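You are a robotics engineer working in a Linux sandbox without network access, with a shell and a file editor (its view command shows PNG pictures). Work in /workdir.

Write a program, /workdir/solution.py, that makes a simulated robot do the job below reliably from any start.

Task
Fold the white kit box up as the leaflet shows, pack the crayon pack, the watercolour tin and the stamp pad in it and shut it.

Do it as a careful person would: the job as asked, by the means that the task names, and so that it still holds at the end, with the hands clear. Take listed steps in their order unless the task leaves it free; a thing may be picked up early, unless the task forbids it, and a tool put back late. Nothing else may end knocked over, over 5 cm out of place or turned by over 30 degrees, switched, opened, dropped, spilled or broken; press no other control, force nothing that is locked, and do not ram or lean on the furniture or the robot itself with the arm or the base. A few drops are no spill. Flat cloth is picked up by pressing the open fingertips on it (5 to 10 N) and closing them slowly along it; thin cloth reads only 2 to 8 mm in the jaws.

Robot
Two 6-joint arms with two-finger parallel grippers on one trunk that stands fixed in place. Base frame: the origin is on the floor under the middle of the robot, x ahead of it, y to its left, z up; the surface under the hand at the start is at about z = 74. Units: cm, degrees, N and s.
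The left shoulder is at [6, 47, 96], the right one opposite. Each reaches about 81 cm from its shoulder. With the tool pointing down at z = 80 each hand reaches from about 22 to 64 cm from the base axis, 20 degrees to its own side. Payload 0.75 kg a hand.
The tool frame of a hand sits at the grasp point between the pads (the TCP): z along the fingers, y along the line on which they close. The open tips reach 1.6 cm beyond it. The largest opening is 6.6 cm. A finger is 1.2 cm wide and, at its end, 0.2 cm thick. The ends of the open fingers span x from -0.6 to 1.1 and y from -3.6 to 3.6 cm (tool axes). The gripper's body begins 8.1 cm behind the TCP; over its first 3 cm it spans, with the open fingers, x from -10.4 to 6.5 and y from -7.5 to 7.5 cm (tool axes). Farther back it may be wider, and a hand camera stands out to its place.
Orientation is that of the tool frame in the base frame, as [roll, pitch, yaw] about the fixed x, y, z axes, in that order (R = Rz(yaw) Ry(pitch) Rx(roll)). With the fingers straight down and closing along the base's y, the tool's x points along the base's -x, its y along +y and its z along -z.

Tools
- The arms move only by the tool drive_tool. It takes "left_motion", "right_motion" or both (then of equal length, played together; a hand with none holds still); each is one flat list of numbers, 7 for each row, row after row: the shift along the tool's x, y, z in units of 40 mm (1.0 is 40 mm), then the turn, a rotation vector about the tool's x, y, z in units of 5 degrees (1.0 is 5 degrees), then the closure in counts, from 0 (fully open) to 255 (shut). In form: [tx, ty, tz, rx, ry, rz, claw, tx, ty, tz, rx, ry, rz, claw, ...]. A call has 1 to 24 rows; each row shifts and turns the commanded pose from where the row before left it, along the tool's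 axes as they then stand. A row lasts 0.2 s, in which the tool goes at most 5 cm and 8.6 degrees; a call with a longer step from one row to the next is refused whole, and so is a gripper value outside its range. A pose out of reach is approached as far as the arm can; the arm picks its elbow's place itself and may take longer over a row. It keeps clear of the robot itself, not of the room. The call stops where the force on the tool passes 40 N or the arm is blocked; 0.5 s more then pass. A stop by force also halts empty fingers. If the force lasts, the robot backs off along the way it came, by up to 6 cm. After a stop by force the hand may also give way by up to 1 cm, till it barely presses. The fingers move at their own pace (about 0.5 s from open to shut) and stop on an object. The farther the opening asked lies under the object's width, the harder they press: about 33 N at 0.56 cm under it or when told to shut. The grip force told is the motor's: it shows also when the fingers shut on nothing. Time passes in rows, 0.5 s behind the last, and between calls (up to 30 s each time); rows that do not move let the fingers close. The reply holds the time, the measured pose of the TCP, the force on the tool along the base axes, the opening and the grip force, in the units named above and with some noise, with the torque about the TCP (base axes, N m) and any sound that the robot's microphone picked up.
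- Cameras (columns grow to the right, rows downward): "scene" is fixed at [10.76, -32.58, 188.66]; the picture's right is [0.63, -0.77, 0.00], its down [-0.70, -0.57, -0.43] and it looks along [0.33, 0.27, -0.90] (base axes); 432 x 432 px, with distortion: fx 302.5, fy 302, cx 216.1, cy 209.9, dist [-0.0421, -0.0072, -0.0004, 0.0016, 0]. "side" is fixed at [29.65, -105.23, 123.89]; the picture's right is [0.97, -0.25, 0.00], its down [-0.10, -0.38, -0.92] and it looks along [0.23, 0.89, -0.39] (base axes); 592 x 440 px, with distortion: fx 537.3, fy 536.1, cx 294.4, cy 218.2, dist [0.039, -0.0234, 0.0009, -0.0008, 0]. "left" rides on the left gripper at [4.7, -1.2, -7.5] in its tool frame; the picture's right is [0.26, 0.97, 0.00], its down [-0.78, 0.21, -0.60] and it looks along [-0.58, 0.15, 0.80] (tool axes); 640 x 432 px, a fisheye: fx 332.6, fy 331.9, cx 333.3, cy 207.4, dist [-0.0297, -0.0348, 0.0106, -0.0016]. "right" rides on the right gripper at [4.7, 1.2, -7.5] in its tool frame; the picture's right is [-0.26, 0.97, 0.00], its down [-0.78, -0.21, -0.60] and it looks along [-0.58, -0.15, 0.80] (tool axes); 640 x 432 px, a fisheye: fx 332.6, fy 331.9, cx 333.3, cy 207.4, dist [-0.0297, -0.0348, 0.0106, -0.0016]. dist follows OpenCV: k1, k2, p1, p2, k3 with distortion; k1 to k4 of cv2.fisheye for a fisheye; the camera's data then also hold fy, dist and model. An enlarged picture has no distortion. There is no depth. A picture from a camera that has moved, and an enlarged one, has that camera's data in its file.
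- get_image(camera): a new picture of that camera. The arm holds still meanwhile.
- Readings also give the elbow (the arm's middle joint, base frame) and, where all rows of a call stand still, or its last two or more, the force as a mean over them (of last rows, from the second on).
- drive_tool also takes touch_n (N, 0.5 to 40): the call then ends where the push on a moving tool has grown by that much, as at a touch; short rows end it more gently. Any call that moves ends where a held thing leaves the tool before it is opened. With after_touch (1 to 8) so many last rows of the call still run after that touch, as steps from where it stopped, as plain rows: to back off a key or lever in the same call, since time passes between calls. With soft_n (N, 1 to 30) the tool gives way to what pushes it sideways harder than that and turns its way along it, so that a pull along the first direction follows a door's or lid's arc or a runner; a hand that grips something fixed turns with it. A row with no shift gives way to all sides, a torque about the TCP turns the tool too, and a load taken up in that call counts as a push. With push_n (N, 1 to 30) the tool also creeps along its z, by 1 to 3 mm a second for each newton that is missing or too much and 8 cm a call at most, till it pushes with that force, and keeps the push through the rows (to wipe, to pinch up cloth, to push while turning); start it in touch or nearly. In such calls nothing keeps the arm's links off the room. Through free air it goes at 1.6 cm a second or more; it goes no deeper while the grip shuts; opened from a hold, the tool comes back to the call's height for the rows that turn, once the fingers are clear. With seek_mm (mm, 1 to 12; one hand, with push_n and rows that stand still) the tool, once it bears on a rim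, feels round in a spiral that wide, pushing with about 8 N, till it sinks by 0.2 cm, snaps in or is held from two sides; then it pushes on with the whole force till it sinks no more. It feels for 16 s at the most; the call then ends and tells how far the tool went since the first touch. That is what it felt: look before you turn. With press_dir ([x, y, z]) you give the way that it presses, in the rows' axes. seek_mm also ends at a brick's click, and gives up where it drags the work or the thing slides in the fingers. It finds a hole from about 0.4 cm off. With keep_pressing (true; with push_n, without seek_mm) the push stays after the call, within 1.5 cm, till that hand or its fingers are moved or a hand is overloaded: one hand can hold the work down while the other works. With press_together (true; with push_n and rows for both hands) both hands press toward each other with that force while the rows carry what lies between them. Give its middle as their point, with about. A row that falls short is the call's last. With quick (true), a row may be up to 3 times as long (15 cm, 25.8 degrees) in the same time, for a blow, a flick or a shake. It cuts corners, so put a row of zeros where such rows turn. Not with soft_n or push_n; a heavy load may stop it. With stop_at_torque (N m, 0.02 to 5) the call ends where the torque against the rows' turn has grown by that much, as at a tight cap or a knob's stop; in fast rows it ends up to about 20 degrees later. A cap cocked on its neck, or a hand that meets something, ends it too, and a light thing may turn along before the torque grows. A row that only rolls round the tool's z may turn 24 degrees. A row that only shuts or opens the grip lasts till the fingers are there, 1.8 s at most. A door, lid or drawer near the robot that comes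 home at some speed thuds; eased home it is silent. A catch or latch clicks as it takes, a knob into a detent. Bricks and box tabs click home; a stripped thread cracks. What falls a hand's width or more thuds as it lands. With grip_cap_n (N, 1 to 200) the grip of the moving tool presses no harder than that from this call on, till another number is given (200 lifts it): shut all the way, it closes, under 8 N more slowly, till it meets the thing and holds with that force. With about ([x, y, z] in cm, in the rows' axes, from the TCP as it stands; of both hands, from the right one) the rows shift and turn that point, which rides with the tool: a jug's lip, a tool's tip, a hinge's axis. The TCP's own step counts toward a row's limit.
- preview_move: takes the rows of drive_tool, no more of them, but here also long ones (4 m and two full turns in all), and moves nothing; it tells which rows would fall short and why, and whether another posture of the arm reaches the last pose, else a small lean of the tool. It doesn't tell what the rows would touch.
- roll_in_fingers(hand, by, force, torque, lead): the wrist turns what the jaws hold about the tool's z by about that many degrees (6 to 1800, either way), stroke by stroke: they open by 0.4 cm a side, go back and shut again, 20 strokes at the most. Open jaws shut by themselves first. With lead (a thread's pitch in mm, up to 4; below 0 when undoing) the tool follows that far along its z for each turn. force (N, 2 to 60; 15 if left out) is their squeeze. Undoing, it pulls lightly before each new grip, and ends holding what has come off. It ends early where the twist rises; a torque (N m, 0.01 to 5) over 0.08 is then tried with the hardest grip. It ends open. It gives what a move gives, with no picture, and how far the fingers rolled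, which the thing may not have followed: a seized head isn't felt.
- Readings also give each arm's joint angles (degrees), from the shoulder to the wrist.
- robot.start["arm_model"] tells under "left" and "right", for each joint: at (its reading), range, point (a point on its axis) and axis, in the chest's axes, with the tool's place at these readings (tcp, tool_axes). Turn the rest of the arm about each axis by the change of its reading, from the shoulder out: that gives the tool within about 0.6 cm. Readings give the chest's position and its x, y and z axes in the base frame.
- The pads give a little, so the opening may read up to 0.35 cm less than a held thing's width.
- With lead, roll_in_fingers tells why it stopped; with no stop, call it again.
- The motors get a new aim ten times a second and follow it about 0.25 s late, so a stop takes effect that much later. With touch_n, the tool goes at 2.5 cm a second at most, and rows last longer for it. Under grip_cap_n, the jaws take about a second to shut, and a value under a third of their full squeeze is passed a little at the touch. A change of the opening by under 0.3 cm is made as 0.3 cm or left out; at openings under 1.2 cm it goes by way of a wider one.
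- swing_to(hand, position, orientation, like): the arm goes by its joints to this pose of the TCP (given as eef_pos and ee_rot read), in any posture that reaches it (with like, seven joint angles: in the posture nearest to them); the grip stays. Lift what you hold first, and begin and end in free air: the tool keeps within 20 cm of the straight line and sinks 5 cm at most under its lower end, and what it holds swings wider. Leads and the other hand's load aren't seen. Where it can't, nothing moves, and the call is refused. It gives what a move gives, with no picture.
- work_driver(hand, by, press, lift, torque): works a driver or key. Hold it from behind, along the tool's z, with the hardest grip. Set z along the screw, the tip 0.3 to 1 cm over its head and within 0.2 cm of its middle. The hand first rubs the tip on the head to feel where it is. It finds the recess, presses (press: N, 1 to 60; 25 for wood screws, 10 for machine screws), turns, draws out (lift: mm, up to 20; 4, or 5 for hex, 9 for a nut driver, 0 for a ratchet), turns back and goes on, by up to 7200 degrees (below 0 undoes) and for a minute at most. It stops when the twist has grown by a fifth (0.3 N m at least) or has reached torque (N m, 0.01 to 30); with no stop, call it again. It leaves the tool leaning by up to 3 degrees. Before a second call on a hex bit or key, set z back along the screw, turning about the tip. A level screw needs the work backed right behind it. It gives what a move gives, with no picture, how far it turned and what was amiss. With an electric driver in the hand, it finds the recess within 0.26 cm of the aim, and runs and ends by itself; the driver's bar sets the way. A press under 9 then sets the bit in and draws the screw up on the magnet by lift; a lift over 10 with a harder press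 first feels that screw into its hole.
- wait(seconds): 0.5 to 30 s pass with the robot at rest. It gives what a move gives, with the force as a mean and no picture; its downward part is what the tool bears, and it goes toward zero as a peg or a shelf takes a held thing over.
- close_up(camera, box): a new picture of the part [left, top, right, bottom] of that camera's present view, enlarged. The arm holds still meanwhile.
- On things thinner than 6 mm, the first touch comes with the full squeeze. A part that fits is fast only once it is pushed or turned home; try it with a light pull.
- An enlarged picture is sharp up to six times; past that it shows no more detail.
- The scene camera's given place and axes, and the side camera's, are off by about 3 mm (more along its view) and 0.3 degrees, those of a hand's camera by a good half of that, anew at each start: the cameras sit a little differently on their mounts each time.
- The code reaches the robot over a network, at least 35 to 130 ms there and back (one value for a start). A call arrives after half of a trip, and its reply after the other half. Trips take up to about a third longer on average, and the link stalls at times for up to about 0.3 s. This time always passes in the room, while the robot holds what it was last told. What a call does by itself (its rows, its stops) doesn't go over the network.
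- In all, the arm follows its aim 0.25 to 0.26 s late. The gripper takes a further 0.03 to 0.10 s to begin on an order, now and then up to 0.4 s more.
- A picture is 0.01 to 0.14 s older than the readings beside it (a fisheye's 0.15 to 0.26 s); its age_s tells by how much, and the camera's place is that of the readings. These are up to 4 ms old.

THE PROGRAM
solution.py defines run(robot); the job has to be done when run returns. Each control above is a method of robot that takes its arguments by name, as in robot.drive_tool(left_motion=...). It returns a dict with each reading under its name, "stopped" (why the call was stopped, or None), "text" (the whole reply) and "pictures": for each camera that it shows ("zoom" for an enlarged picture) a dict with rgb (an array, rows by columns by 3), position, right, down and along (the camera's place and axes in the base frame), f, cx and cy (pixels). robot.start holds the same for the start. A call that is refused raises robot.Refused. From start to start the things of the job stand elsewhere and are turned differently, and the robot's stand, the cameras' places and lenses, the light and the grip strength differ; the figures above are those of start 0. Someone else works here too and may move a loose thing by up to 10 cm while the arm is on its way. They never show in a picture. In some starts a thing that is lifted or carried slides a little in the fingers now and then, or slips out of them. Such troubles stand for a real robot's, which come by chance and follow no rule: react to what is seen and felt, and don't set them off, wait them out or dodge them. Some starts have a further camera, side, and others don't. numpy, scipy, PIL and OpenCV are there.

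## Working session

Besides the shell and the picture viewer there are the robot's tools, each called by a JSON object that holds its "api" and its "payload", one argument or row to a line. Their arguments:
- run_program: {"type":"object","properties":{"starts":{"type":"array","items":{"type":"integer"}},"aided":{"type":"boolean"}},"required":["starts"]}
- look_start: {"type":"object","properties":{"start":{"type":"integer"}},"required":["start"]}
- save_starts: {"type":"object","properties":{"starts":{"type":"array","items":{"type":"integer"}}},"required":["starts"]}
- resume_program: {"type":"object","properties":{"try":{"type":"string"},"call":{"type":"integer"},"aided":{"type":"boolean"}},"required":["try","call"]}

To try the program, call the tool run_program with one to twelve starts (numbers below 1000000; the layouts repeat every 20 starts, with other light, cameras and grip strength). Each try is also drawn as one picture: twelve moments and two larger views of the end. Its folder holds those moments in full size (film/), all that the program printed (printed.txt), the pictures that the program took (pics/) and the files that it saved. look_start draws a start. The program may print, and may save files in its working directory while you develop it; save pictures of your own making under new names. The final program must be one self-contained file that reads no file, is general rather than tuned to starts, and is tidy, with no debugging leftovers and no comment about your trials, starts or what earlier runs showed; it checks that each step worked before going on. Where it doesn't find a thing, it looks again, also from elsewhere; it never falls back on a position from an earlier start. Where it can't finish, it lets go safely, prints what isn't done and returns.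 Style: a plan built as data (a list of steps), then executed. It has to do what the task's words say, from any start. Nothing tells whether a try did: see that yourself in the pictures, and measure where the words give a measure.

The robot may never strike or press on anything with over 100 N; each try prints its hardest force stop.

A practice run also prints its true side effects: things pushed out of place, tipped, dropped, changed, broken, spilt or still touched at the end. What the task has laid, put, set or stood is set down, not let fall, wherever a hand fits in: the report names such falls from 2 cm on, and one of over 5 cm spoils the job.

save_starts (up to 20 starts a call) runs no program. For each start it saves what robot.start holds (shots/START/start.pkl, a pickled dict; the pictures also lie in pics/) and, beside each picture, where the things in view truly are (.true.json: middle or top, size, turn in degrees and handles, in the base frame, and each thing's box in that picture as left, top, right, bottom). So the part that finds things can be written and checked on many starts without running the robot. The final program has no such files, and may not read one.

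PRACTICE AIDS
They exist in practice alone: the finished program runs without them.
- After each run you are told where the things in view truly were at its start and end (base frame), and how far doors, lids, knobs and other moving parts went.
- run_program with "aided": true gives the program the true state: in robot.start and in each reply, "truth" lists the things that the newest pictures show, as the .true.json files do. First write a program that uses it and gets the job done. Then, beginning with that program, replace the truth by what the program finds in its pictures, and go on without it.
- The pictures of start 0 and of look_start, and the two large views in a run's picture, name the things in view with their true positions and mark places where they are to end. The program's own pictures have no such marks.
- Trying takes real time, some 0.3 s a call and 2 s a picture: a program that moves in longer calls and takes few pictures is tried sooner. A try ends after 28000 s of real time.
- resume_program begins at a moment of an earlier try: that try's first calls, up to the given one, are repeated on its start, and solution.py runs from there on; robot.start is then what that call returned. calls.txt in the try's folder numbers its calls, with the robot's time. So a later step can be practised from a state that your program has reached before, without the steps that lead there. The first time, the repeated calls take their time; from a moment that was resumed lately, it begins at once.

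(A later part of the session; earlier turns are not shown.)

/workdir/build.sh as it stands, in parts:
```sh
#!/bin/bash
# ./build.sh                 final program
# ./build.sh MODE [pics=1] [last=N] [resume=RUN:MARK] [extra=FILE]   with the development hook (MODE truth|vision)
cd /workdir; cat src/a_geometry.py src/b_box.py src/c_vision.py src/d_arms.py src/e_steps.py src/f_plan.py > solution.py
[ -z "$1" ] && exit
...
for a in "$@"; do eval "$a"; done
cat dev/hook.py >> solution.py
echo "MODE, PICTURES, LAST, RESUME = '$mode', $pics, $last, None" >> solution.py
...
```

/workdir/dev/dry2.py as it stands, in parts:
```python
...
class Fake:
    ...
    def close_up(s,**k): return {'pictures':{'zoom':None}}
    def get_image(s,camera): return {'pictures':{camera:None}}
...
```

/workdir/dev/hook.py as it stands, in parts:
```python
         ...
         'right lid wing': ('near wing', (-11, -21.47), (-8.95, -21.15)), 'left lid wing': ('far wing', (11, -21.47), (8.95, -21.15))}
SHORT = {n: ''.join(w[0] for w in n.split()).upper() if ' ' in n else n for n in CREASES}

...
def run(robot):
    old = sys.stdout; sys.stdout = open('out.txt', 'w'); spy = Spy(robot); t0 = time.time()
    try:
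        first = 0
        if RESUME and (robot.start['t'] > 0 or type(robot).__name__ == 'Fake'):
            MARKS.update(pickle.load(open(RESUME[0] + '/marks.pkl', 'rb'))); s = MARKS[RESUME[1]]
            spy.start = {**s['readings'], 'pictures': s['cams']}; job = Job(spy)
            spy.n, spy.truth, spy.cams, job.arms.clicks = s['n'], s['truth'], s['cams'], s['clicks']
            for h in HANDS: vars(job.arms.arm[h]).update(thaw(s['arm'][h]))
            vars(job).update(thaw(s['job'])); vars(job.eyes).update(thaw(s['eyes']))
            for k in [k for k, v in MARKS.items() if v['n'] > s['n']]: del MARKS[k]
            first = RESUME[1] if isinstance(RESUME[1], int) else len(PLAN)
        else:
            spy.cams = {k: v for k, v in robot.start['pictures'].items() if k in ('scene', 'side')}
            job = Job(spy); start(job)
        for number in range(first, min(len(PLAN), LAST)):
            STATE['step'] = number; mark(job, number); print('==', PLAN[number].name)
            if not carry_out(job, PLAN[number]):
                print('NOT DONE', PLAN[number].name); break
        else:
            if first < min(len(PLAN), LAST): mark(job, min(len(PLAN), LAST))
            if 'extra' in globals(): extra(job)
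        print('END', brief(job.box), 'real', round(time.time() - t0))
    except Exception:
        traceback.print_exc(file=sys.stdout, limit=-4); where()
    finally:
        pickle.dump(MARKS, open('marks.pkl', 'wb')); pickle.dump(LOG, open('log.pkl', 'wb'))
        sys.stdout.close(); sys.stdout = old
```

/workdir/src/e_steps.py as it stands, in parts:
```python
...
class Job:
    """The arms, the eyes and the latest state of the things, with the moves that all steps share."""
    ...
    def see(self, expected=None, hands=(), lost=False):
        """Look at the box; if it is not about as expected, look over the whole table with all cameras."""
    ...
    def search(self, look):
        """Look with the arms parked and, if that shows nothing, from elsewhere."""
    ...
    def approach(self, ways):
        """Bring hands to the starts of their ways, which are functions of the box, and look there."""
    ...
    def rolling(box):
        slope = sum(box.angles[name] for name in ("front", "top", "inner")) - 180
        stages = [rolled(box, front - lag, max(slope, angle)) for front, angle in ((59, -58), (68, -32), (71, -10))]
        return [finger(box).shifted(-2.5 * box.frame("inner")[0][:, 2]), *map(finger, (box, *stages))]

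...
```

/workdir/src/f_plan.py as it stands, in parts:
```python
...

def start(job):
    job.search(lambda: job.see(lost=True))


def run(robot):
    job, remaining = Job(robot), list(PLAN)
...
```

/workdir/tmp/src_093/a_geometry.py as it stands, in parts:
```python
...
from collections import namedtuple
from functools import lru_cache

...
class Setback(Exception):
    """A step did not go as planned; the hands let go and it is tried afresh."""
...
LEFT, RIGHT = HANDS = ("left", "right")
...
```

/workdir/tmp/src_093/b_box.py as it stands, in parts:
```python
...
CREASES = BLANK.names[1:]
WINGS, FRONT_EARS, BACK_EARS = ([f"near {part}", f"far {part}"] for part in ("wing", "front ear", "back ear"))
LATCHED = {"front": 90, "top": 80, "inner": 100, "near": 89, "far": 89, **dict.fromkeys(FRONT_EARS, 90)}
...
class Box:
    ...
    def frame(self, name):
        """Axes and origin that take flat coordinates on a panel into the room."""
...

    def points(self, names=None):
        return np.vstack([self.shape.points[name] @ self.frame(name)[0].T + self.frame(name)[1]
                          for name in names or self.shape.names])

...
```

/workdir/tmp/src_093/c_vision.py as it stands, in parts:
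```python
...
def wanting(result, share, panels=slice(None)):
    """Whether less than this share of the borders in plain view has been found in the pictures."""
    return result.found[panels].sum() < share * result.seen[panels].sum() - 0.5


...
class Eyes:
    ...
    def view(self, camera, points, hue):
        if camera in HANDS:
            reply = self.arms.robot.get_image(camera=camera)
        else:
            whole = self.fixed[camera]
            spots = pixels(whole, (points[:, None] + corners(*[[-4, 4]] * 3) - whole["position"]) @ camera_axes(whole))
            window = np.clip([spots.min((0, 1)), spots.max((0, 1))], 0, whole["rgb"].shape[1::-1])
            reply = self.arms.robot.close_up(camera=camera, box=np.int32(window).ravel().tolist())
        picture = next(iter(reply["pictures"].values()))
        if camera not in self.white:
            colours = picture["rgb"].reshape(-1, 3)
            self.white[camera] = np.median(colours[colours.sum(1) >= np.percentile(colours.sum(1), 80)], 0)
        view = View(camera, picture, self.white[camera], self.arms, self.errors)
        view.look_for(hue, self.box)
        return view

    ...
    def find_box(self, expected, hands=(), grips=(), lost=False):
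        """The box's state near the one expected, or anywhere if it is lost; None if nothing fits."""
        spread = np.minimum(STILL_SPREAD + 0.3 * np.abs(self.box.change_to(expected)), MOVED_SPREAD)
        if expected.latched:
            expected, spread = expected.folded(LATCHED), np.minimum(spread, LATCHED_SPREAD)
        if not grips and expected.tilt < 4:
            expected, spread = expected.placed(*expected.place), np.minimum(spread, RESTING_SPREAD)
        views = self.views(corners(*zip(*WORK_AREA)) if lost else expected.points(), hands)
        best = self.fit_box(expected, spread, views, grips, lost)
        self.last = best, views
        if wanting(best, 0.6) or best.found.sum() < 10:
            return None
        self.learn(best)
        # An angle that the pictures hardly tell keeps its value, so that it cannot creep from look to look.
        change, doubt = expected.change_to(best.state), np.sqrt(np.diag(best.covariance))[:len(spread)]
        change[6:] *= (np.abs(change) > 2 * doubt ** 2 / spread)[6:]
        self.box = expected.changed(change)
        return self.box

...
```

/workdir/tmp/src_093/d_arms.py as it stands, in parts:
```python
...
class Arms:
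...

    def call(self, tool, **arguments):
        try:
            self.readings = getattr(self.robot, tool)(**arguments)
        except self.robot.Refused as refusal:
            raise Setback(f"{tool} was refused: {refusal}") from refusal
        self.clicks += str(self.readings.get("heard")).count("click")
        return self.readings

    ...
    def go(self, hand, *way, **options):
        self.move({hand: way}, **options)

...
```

```bash
cd /workdir; sed -n 401,780p src/e_steps.py
```

```text
    arms = job.arms
    for _ in range(8):
        arms.bear({LEFT: 16})
        arms.wait(2.5)
        box = job.see(rolled(job.box, job.box.angles["front"], np.interp(tip_height(job, LEFT), [4.5, 7.0], [26, -10])), [LEFT])
        upright = max(box.angles["near"], box.angles["far"]) > 88 and tip_height(job, LEFT) < 5.7
        at = box.local(arms.reached(LEFT).tip)[1]
        stroke, room = (0.4, at < 6.4) if box.angles["front"] > 81 else (-0.4, at > 4.6)
        if upright and box.angles["front"] > 74 or not room:
            break
        arms.go(LEFT, arms.pose(LEFT).shifted(box.direction(0, stroke)))
    return upright


def push_inner_wall(job):
    """The left fingertips raise the front wall by the inner wall, and press this down on the ears.

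    The ears stand too high as long as the side walls lean out. These right themselves only while the
    inner wall slides across the ears, so it lands on them with the front wall not yet upright.
    """
    arms = job.arms

    def finger(box):
        return tool_at(box.point("inner", 6.0, 18.1, -CARD / 2), aim(box.heading - 108, 44), 0.0, UNDERSIDE)

    def rolling(box):
        slope = sum(box.angles[name] for name in ("front", "top", "inner")) - 180
        stages = [rolled(box, front - lag, max(slope, angle)) for front, angle in ((59, -58), (68, -32), (71, -10))]
        return [finger(box).shifted(-2.5 * box.frame("inner")[0][:, 2]), *map(finger, (box, *stages))]

    for lag in (0, 2, 7, 12):
        job.approach({LEFT: rolling})
        arms.go(LEFT, *rolling(job.box)[1:], pace=0.9)
        job.box = job.box.folded(front=75, top=8)
        if rock_inner_wall(job):
            return
        arms.lift([LEFT], 1.5)
        sprung = job.box.folded(front=50, top=5, inner=68, near=80, far=80)
        arms.go(LEFT, *rolling(sprung)[-2::-1], pace=1.5)
        job.see(sprung, [LEFT])
    raise Setback("the inner wall does not go down")


def straddle_wall(job):
    """The right jaws come down over the front wall and fold the inner wall against it.

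    They close before they press, or the inner fingertip would slide off the sloping wall.
    """
    arms = job.arms

    def straddle(box, inside, outside, height):
        axes = rot(box.direction(0, 1), -9) @ tool_axes(-Z, box.direction(0, -1))
        return tool_at(box(-5.4, (inside + outside) / 2, height), axes, outside - inside)

    for _ in range(3):
        job.approach({RIGHT: lambda box: [straddle(box, 6.0, 10.9, height) for height in (9, 4, 2)]})
        arms.settle({RIGHT: straddle(job.box, 6.0, 10.9, 6.8)})
        pressing_at, box = tip_height(job, LEFT), job.see(hands=[RIGHT])
        height = np.interp(box.angles["front"], [75, 84], [5.0, 4.5])
        arms.go(RIGHT, straddle(box, 6.0, 10.9, 6.8), straddle(box, 6.0, 10.9, height), pace=0.5)
        if pressing_at - tip_height(job, LEFT) < 0.6:
            break
        # The left fingertips have sunk, so the box has slid from under them since it was seen.
        arms.lift([RIGHT], 4)
    for inside, outside, force in ((5.9, 9.4, 2), (5.9, 8.9, 5), (5.9, 8.6, 8), (6.0, 8.45, 10), (6.2, 8.35, 10),
                                   (6.5, 8.3, 10), (6.8, 8.3, 10)):
        if force == 10 and arms.arm[LEFT].force:
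            arms.lift([LEFT], 2.5)
        arms.arm[RIGHT].force, height = force, np.clip(tip_height(job, RIGHT), 3.6, height)
        arms.go(RIGHT, straddle(box, inside, outside, height), pace=0.5)
        arms.wait(1)
    arms.jaws([RIGHT], 0.0)
    if not (0.5 < arms.width(RIGHT) < 1.9 and tip_height(job, RIGHT) < 4.5):
        raise Setback("the jaws do not get down over the inner wall")


def press_home(job):
    """The left fingers press the wall's top while the right jaws squeeze and ease, till the tabs click."""
    arms = job.arms

    def on_ridge(box):
        return tool_at(box(5.5, 7.8, 5.8), aim(box.heading - 97, 20), 0.0, KNUCKLE)

    arms.go(LEFT, on_ridge(job.box).shifted(Z * 2.5))
    box, clicks = job.see(job.box.folded(LATCHED, top=52, inner=126), HANDS), arms.clicks
    arms.press({LEFT: on_ridge(box)}, 12)
    for force in (16, 18, 20, 20, 22, 22, 24, 24, 26, 26, 26, 26):
        arms.bear({LEFT: force})
        arms.jaws([RIGHT], 1.4)
        arms.wait(3)
        arms.jaws([RIGHT], 0.0)
        arms.wait(1)
        if arms.clicks >= clicks + 2:
            break
    arms.bear({LEFT: 6})
    arms.jaws([RIGHT], 3.5)
    arms.lift([RIGHT], 8)
    arms.lift([LEFT], 6)
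    job.park()


def roll_over(job):
    """Roll the inner wall over the front ears and press it home; unless the tabs hold it, the wall springs back."""
    hold_base(job)
    try:
        push_inner_wall(job)
        straddle_wall(job)
    except Setback:
        job.box = job.box.folded(front=51, top=5, inner=77, near=80, far=80)
        raise
    press_home(job)
    box = job.see(job.box.folded(LATCHED, top=70, inner=110), HANDS)
    job.box = box.folded(LATCHED) if box.angles["front"] > 80 else box.folded(top=45, inner=52)


# ---------------------------------------------------------------- the steps: the lid

RIDGE = (0, 7.7, 5.6)  # the middle of the front wall's top


def on_its_back(box):
    """The box with its back wall pressed flat on the table; the light tray then tips up."""
    return tipped_back(box.placed(*box.place).folded(back=0), box.angles["back"])


def hold_back_wall(job, force):
    """Press the back wall flat; a lid whose flap is pinched then stands the steeper."""
    job.hold_down(LEFT, (0, -11.2, CARD), aim(-90, 50), force)
    lid = job.box.angles["lid"] + (1.35 * job.box.angles["back"] if job.grips else 0)
    return job.see(on_its_back(job.box).folded(lid=lid), [LEFT])


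def raise_lid(job, hold_at, leave_at):
    """Swing the lid up by its flap while the back wall is held; it sinks back to where its edges can be taken."""
    def swinging(box):
        return [box.folded(lid=lid, flap=max(5, 40 - lid)) for lid in range(15, 86, 14)]

    box = job.take([Grip(RIGHT, "flap", (-3, -31.2), 93, 1, 35)],
                   lambda box: sliding(box, hold_at) + swinging(on_its_back(box.placed(*hold_at))), depth=5.0)
    job.carry(sliding(box, hold_at))
    job.carry(swinging(hold_back_wall(job, 13)))
    job.arms.wait(3)
    job.carry(job.box.until(job.box.folded(lid=32), 4))
    job.park([LEFT])
    job.carry(sliding(job.see(hands=[LEFT]).folded(back=12, lid=30, flap=15), leave_at))
    job.release([RIGHT], 2.5, 5.0)


def bending(box, panel, fold_at, leave_at, over=115):
    """States in which an edge of the lid is overbent against the table, and those that lead on from there."""
    flat = box.placed(*fold_at).folded({panel: 70}, back=2, lid=1)
    bent, eased = flat.folded({panel: over}), flat.folded({panel: SET * over})
    return (box.until(flat, 5) + flat.until(bent, 4),
            bent.until(eased, 4) + eased.until(eased.placed(*leave_at).folded(back=14, lid=25), 5))


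def fold_lid_edge(job, grip, **fold):
    box = job.take([grip], lambda box: sum(bending(box, grip.panel, **fold), []), depth=5.0)
    over, back = bending(box, grip.panel, **fold)
    job.carry(over)
    job.arms.wait(3)
    job.carry(back, pace=2.0)
    job.release([RIGHT], 2.5, 5.0)


def flatten_wings(job):
    """Press both wings down flat on the lid, so that they come to stand square."""
    arms = job.arms

    def strokes(wing, turn, dip, roll):
        def way(box):
            side, lid = side_of(wing), box.angles["lid"]
            level = lid + np.degrees(np.arcsin(box.frame("lid")[0][2, 1]))
            spots = [box.point("lid", 13.8 * side, -22, 2.1) + Z * up for up in (6, 0)]
            spots += [box.folded({wing: angle}, lid=lid).point(wing, out * side, -22, -0.35) for lid, angle, out in (
                (lid, 85, 11.2), (lid, 124, 11.5), (level, 138, 12.0), (level, 155, 12.2), (level, 171, 12.35))]
            return [tool_at(spot, aim(box.heading + 90 + turn * side, dip, roll)) for spot in spots]
        return way

    hold_back_wall(job, 12)
    for wing in (wing for wing in WINGS if job.box.angles[wing] < 92):
        stroke = job.easiest(RIGHT, [strokes(wing, *pose) for pose in itertools.product((10, -5, 25, -20), (70, 58, 80), (180, 0))])
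        job.approach({RIGHT: stroke})
        way = stroke(job.box)
        arms.go(RIGHT, *way[1:], pace=1.0)
        arms.sink({RIGHT: 7})
        arms.wait(5)
        arms.lift([RIGHT], 0.8)
        arms.go(RIGHT, *way[-2:1:-1], pace=0.4)
        arms.go(RIGHT, way[1], way[0])
        job.see(job.box.folded({wing: 100}, lid=8), HANDS)
    job.park()
    job.box = job.box.placed(*job.box.place)


def square_ear(job, ear):
    """Overbend a back ear once more: one that stands out blocks the back wall."""
    def folding(box):
        return box.until(box.folded({ear: 158}), 6)

    job.hold_down(LEFT, RIDGE, aim(-90, 45), 14)
    job.carry(folding(job.take([ear_grip(RIGHT, ear, 90 + side_of(ear) * 80, 1)], folding, opening=3.5, depth=5.0)))
    job.arms.wait(8)
    job.carry(job.box.until(job.box.folded({ear: 92}), 5))
    job.release([RIGHT], 2.5, 5.0)
    job.park()


# ---------------------------------------------------------------- the steps: packing and shutting

def riding(state, before, after):
    """The state of a held thing after the tool has gone from one pose to another."""
    turn = after.R @ before.R.T
    return Box(after.p + turn @ (state.middle - before.p), turn @ state.axes, state.angles, state.shape)


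def check_carried(job, goods):
    if abs(job.arms.width(LEFT) - goods.size[1]) > 0.5:
        raise Setback(f"the hand does not hold the {goods.name}")


def set_down(job, goods, pose):
    """Lower one of the goods to a pose, let go of it there and rise."""
    arms = job.arms
    arms.settle({LEFT: pose.shifted(Z * (TABLE + 8.6 - pose.tip[2]))})
    arms.go(LEFT, pose.shifted(Z * 1.5), pace=1.5)
    arms.settle({LEFT: pose})
    check_carried(job, goods)
    arms.jaws([LEFT], goods.size[1] + 0.8, grip_cap_n=200)
    arms.lift([LEFT], 9)


def pack(job, goods, spot):
    """Take one of the goods across its width and set it down on a spot of the tray, or else put it back."""
    arms = job.arms

    def taking(lying, turn, dip):
        """The poses from which the camera sees it, above it and around it."""
        tip = np.maximum(lying.middle + Z * 0.45, [-np.inf, -np.inf, TABLE + 1.0])
        pose = tool_at(tip, aim(wrap(2 * lying.heading + 180) / 2 - 90 + turn, dip), OPEN)
        return [pose.shifted(Z * 7 - 6 * unit(pose.R[:, 2] * [1, 1, 0])), pose.shifted(Z * 3), pose]

    def placing(box, dip):
        pose = tool_at(box(*spot) + Z * 0.5, aim(box.heading - 90, dip))
        return [pose.shifted(Z * (8 - spot[2])), pose]

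    lying = job.search(lambda: job.find(goods))
    for _ in range(3):
        turn, dip = first_easy(itertools.product((0, 180), (74, 66, 82, 58)), lambda option: way_ease(
            LEFT, taking(lying, *option) + placing(job.box, option[1]), zones=[STAND]), 1.0)
        arms.travel(LEFT, taking(lying, turn, dip)[0], job.box)
        before, lying = lying, job.find(goods, lying)
        if np.linalg.norm(lying.middle - before.middle) < 1.0:
            break
    arms.settle({LEFT: taking(lying, turn, dip)[1]})
    before, lying = lying, job.find(goods, lying, CLOSE_SPREAD)
    if np.linalg.norm(lying.middle - before.middle) > 2.0:
        raise Setback(f"the {goods.name} has moved")
    _, above, around = taking(lying, turn, dip)
    arms.settle({LEFT: above})
    arms.go(LEFT, arms.pose(LEFT).shifted(around.p - above.p), pace=0.6)
    if (arms.reached(LEFT).tip - around.tip)[2] > 0.7:
        raise Setback(f"a finger has landed on the {goods.name}")
    arms.jaws([LEFT], 0.0, grip_cap_n=11)
    taken, job.lying[goods] = arms.reached(LEFT), None
    check_carried(job, goods)
    try:
        arms.go(LEFT, arms.pose(LEFT).shifted(Z * 7.5), placing(job.box, dip)[0])
        check_carried(job, goods)
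        box = job.see()
        carried = job.find(goods, riding(lying, taken, arms.reached(LEFT)), HELD_SPREAD)
        set_down(job, goods, placing(box, dip)[1].shifted((arms.reached(LEFT).tip - carried.middle) * [1, 1, 0]))
    except Setback:
        job.lying[goods] = None
        if arms.arm[LEFT].opening == 0 and arms.width(LEFT) > 1:
            arms.go(LEFT, arms.pose(LEFT).shifted(Z * (TABLE + 8.6 - arms.pose(LEFT).tip[2])))
            set_down(job, goods, around.opened(0.0).shifted(Z * 0.3))
        raise
    arms.go(LEFT, arms.pose(LEFT).shifted(box.direction(0, 6)))
    job.find(goods, block(goods).placed(*box(*spot)[:2], box.heading - 90, spot[2]))


def fork(box, upper, lower, roll):
    """The pose with a fingertip at each of two points of the box's middle plane, and the hand above their line."""
    pointing = np.cross(box.direction(1, 0), upper - lower)
    return tool_at((upper + lower) / 2, tool_axes(-np.sign(pointing[2]) * pointing, (upper - lower) * roll),
                   np.linalg.norm(upper - lower))


def raise_back(job):
    """Push the lid and the back wall up from beneath; they sink back to where the open jaws can span them."""
    def pushes(roll):
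        def way(box):
            spots = [(box(0, -34, 4.5), 33), (box(0, -25.5, 3.0), 33)]
            spots += [(box.folded(back=back, lid=lid).point("lid", 0, -13.47 - out, -0.3), dip)
                      for back, lid, out, dip in ((20, 24, 9.8, 5), (50, 28, 9.9, 8), (78, 33, 10.1, 22),
                                                  (91, 36, 10.2, 32), (91, 50, 10.4, 38))]
            return [tool_at(spot, aim(box.heading + 90, dip, roll)) for spot, dip in spots]
        return way

    push = job.easiest(RIGHT, [pushes(90), pushes(-90)], yielding=True)
    job.approach({RIGHT: push})
    way = push(job.box)
    job.arms.go(RIGHT, *way[1:], pace=1.2)
    job.arms.wait(3)
    job.arms.go(RIGHT, *way[-2:1:-1], way[2].backed(4), pace=1.5)
    job.see(job.box.folded(back=39, lid=22))


def span_back(job):
    """The open right jaws span the back wall and the lid, and tilt the one upright and the other over the tray."""
    def pushes(roll):
        def way(box):
            return [fork(box, box(0, v, z) + box.direction(*rot(X, -dip)[:, 2]) * OPEN, box(0, v, z), roll)
                    for v, z, dip in ((-24, 3.6, 24), (-12, 3.5, 23), (-8.5, 3.9, 24), (-8.5, 3.9, 42))]
        return way

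    push = job.easiest(RIGHT, [pushes(1), pushes(-1)], yielding=True)
    job.approach({RIGHT: push})
    job.arms.go(RIGHT, *push(job.box)[1:], pace=1.2)
    job.see(job.box.folded(back=90, lid=max(50, job.box.lid_angle)), [LEFT])


def tucking(box, roll):
    """The left jaws span lid and flap till the flap is in; then the lower tip goes down outside the front wall.

    On its way out that tip keeps well above the wall, or it would drag the box along.
    """
    def top(back, lid):
        return box.folded(back=back, lid=lid + 90 - back).point("lid", 0, -27.4, -CARD / 2)

    def side(back, lid, flap, v):
        return box.folded(back=back, lid=lid + 90 - back, flap=flap).point("flap", 0, v, -CARD / 2)

    way = [fork(box, top(90, lid), box(0, v, z), roll) for lid, v, z in ((79, 9.8, 6.8), (85, 9.8, 4.3), (91, 8.4, 2.8))]
    if box.lid_angle < 75:
        stages = ((min(box.angles["back"] + 2, 90), min(box.lid_angle, 62), 100, -31.2),
                  (90, 68, 104, -31.2), (90, 74, 104, -31.2), (90, 78, 102, -30.35))
        way = [fork(box, top(*stage[:2]), side(*stage), roll) for stage in stages] + way
    return [way[0].backed(4).shifted(Z * 0.8), way[0].backed(2).shifted(Z * 0.5), *way]


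def shut_lid(job):
    """The right hand brings the lid over the tray; the left hand holds the box for that, then tucks the flap in."""
    arms = job.arms

    def check_lid():
        if job.box.angles["back"] < 76 or job.box.lid_angle < 40:
            raise Setback("the lid has not come over the tray")

    roll = max((1, -1), key=lambda roll: way_ease(LEFT, tucking(job.box.folded(back=90, lid=50), roll)))
    job.hold_down(LEFT, RIDGE, fork(FLAT, Z - Y, 0 * Z, roll).R, 14)
    if job.box.angles["back"] < 30:
        raise_back(job)
    span_back(job)
    check_lid()
    arms.lift([LEFT], 1.0)
    arms.go(LEFT, *(arms.pose(LEFT).shifted(job.box.direction(0, 6, up)) for up in (1, 10)))
    job.approach({LEFT: lambda box: tucking(box, roll)})
    check_lid()
    way = tucking(job.box, roll)
    arms.settle({LEFT: way[1]})
    for pose in way[2:]:
        arms.go(LEFT, pose, pace=0.7)
        if (arms.reached(LEFT).tip - pose.tip)[2] > 1.0:
            raise Setback("the lid jams")
    arms.go(RIGHT, arms.pose(RIGHT).shifted(job.box.direction(0, 0.5)))
    arms.bear({LEFT: 8})
    arms.wait(2)
    job.box = job.box.folded(SHUT)
    arms.go(RIGHT, arms.pose(RIGHT).backed(6))
    arms.bear({LEFT: 0})
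    arms.go(LEFT, arms.pose(LEFT).backed(6))
    job.park()
    arms.wait(10)
```

```bash
cd /workdir; cp -r src tmp/src_099; python3 - <<'E'
import re
def sub(f,a,b,n=1):
    s=open(f).read(); assert s.count(a)==n,(f,a,s.count(a)); open(f,'w').write(s.replace(a,b))
sub('src/c_vision.py',"        self.last = best, views\n","",2)
sub('src/b_box.py','''WINGS, FRONT_EARS, BACK_EARS = ([f"near {part}", f"far {part}"] for part in ("wing", "front ear", "back ear"))''',
 '''WINGS, FRONT_EARS = ["near wing", "far wing"], ["near front ear", "far front ear"]''')
sub('src/b_box.py','''    def points(self, names=None):
        return np.vstack([self.shape.points[name] @ self.frame(name)[0].T + self.frame(name)[1]
                          for name in names or self.shape.names])''','''    def points(self):
        return np.vstack([points @ self.frame(name)[0].T + self.frame(name)[1]
                          for name, points in self.shape.points.items()])''')
sub('src/c_vision.py','''            reply = self.arms.robot.get_image(camera=camera)''','''            reply = self.arms.ask("get_image", camera=camera)''')
sub('src/c_vision.py','''            reply = self.arms.robot.close_up(camera=camera, box=np.int32(window).ravel().tolist())''','''            reply = self.arms.ask("close_up", camera=camera, box=np.int32(window).ravel().tolist())''')
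sub('src/d_arms.py','''    def call(self, tool, **arguments):
        try:
            self.readings = getattr(self.robot, tool)(**arguments)
        except self.robot.Refused as refusal:
            raise Setback(f"{tool} was refused: {refusal}") from refusal
''','''    def ask(self, tool, **arguments):
        try:
            return getattr(self.robot, tool)(**arguments)
        except self.robot.Refused as refusal:
            raise Setback(f"{tool} was refused: {refusal}") from refusal

    def call(self, tool, **arguments):
        """Use a tool that moves or waits, and keep the readings that it gives."""
        self.readings = self.ask(tool, **arguments)
''')
sub('src/f_plan.py','''def start(job):
    job.search(lambda: job.see(lost=True))


''','')
sub('src/f_plan.py','''        start(job)
''','''        job.search(lambda: job.see(lost=True))
''')
sub('src/e_steps.py','''    def rolling(box):
        slope =''','''    def rolling(box, lag):
        slope =''')
sub('src/e_steps.py','''        job.approach({LEFT: rolling})
        arms.go(LEFT, *rolling(job.box)[1:], pace=0.9)''','''        job.approach({LEFT: partial(rolling, lag=lag)})
        arms.go(LEFT, *rolling(job.box, lag)[1:], pace=0.9)''')
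sub('src/e_steps.py','''*rolling(sprung)[-2::-1]''','''*rolling(sprung, lag)[-2::-1]''')
sub('src/a_geometry.py','from functools import lru_cache','from functools import lru_cache, partial')
sub('dev/hook.py',"job = Job(spy); start(job)","job = Job(spy); job.search(lambda: job.see(lost=True))")
sub('dev/hook.py',"SHORT = {","BACK_EARS = ['near back ear', 'far back ear']\nSHORT = {")
sub('build.sh','''cat dev/hook.py >> solution.py''','''sed -i 's/^        if wanting(best, 0\\.6\\() or\\| if\\)/        self.last = best, views\\n&/' solution.py
cat dev/hook.py >> solution.py''')
E
grep -n "\.points(\[" src/* dev/*.py | head; ./build.sh vision; grep -n -A1 "self.last" solution.py; ./build.sh; awk 'length>120 {print FILENAME": "FNR": "length": "$0}' src/*; python3 -m pyflakes solution.py 2>&1 | head
```

```text
dev/S.py:18:    out={n:round(float(min(hand_gap(hand,p,box.points([n]),slice(0,2)) for a,b in zip(way,way[1:]) for p in (a,a.toward(b,.5),b))),1) for n in PANELS if n not in skip}
802:        self.last = best, views
803-        if wanting(best, 0.6) or best.found.sum() < 10:
--
818:        self.last = best, views
819-        if wanting(best, 0.6 if expected else 0.45) or best.found.sum() < 4:
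src/b_box.py: 183: 125:         panels[f"end {s}"] = Panel("base", (s * u, 0), (0, -s), [(s * a, b) for b, a in mirrored([(v, u), (v, u + height)])])
src/c_vision.py: 14: 123: STILL_SPREAD = np.array([1.0, 1.0, 0.4, 2.5, 2.5, 3.0] + [6.0 if crease in ("back", "lid") else 4.0 for crease in CREASES])
src/c_vision.py: 67: 125:         for a, b, radius in ((wrist, elbow, 3.5), (elbow, SHOULDER[hand], 4.5), (SHOULDER[hand], SHOULDER[hand] - Z * 9, 8)):
src/c_vision.py: 80: 127:     return local[..., :2] * scale[..., None] * [picture["f"], picture.get("fy", picture["f"])] + [picture["cx"], picture["cy"]]
src/c_vision.py: 130: 122:             likeness = ramp(hsv[..., 1], 0.38, 0.52) * ramp(np.abs(wrap(hsv[..., 0] - hue)), 20, 10) * (self.light > -2.6)
src/c_vision.py: 171: 124:     visible = ~hidden & ~folded_on & (beyond.min(0) > 0.99) & (whole | ((spots > -40) & (spots < np.add(size, 40))).all(-1))
src/c_vision.py: 183: 127:     light, around, _, clear = view.sample(borders.points[:, :, None] + (offsets[..., None] * borders.across[:, None])[:, None])
src/c_vision.py: 250: 136:     return contact_clues(motion_rows(state, [0] * 4, points, np.tile(Z, (4, 1))), TABLE + state.shape.thickness / 2 - points[:, 2], 3.0)
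src/c_vision.py: 272: 128:         change, spread = beam_search(*map(np.concatenate, zip(*clues)), np.r_[state.change_to(start), errors - now], covariance)
src/c_vision.py: 301: 124:             scores += view.sample(inside[::len(inside) // 60] + shifts)[2].mean(1) - view.sample(around + shifts)[2].mean(1)
src/c_vision.py: 315: 125:         self.fixed = {camera: picture for camera, picture in arms.robot.start["pictures"].items() if camera in FIXED_CAMERAS}
src/c_vision.py: 358: 126:             return [table_clues(state), *(grip_clues(state, grip, self.arms.read_joints(grip.hand) + errors[SLOTS[grip.hand]])
src/d_arms.py: 160: 124:                     arm.sent = Pose(*forward(hand, self.read_joints(hand) + arm.strain - arm.q + arm.play)[:2], arm.opening)
src/d_arms.py: 277: 122:                 np.linalg.norm(forward(hand, a)[0] - forward(hand, b)[0]) / 2.6)))[1:] for a, b in zip(stops, stops[1:])])
src/d_arms.py: 278: 122:             gap = min(self.free_gap(hand, Pose(*forward(hand, joints)[:2], goal.opening), cloud) for joints in track[::2])
src/d_arms.py: 287: 123:         if np.linalg.norm(self.pose(hand).p - PARKED[hand].p) > 3 or angle_between(self.pose(hand).R, PARKED[hand].R) > 20:
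src/e_steps.py: 74: 133:         box = (None if lost else self.eyes.find_box(expected, hands, grips)) or self.eyes.find_box(expected, HANDS, grips, lost=True)
src/e_steps.py: 125: 125:             return lambda box: way_in(box, grip, opening, depth) + [pinch(state, grip) for state in states(held(box, grips))]
src/e_steps.py: 160: 121:             misses = [np.linalg.norm(pose.p - now.p) + angle_between(pose.R, now.R) / 10 for pose in (tool, *ways[hand])]
src/e_steps.py: 203: 122:         contacts[hand] = first_easy(options, lambda option: way_ease(hand, [finger(box, *option) for box in states]), 1.0)
src/e_steps.py: 295: 121:         return box.placed(*place).folded({grip.panel: share * (147 if "front" in grip.panel else 157) for grip in grips})
src/e_steps.py: 348: 129:         return [tipped_back(box.folded(back=0, lid=0, inner=min(box.angles["inner"], 92 - box.angles["top"] - degrees)), degrees)
src/e_steps.py: 405: 128:         box = job.see(rolled(job.box, job.box.angles["front"], np.interp(tip_height(job, LEFT), [4.5, 7.0], [26, -10])), [LEFT])
src/e_steps.py: 582: 132:         stroke = job.easiest(RIGHT, [strokes(wing, *pose) for pose in itertools.product((10, -5, 25, -20), (70, 58, 80), (180, 0))])
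src/e_steps.py: 735: 121:     way = [fork(box, top(90, lid), box(0, v, z), roll) for lid, v, z in ((79, 9.8, 6.8), (85, 9.8, 4.3), (91, 8.4, 2.8))]
src/f_plan.py: 35: 121:          dict(wall="far", heading=163, tilt=68, tilt_at=(40.5, -13, 10), fold_at=(34.5, -20, 30), leave_at=(36, -4, 20)),
src/f_plan.py: 49: 130:     Step("raise the lid", (38, -1, 12), raise_lid, dict(hold_at=(40.5, 3.5, -10), leave_at=(39.5, -18.5, -27)), at_least(lid=12)),
src/f_plan.py: 90: 125:     sprung = {grip.panel: SET * job.box.angles[grip.panel] for grip in job.grips.values() if job.box.angles[grip.panel] > 95}
python3.13: No module named pyflakes
```

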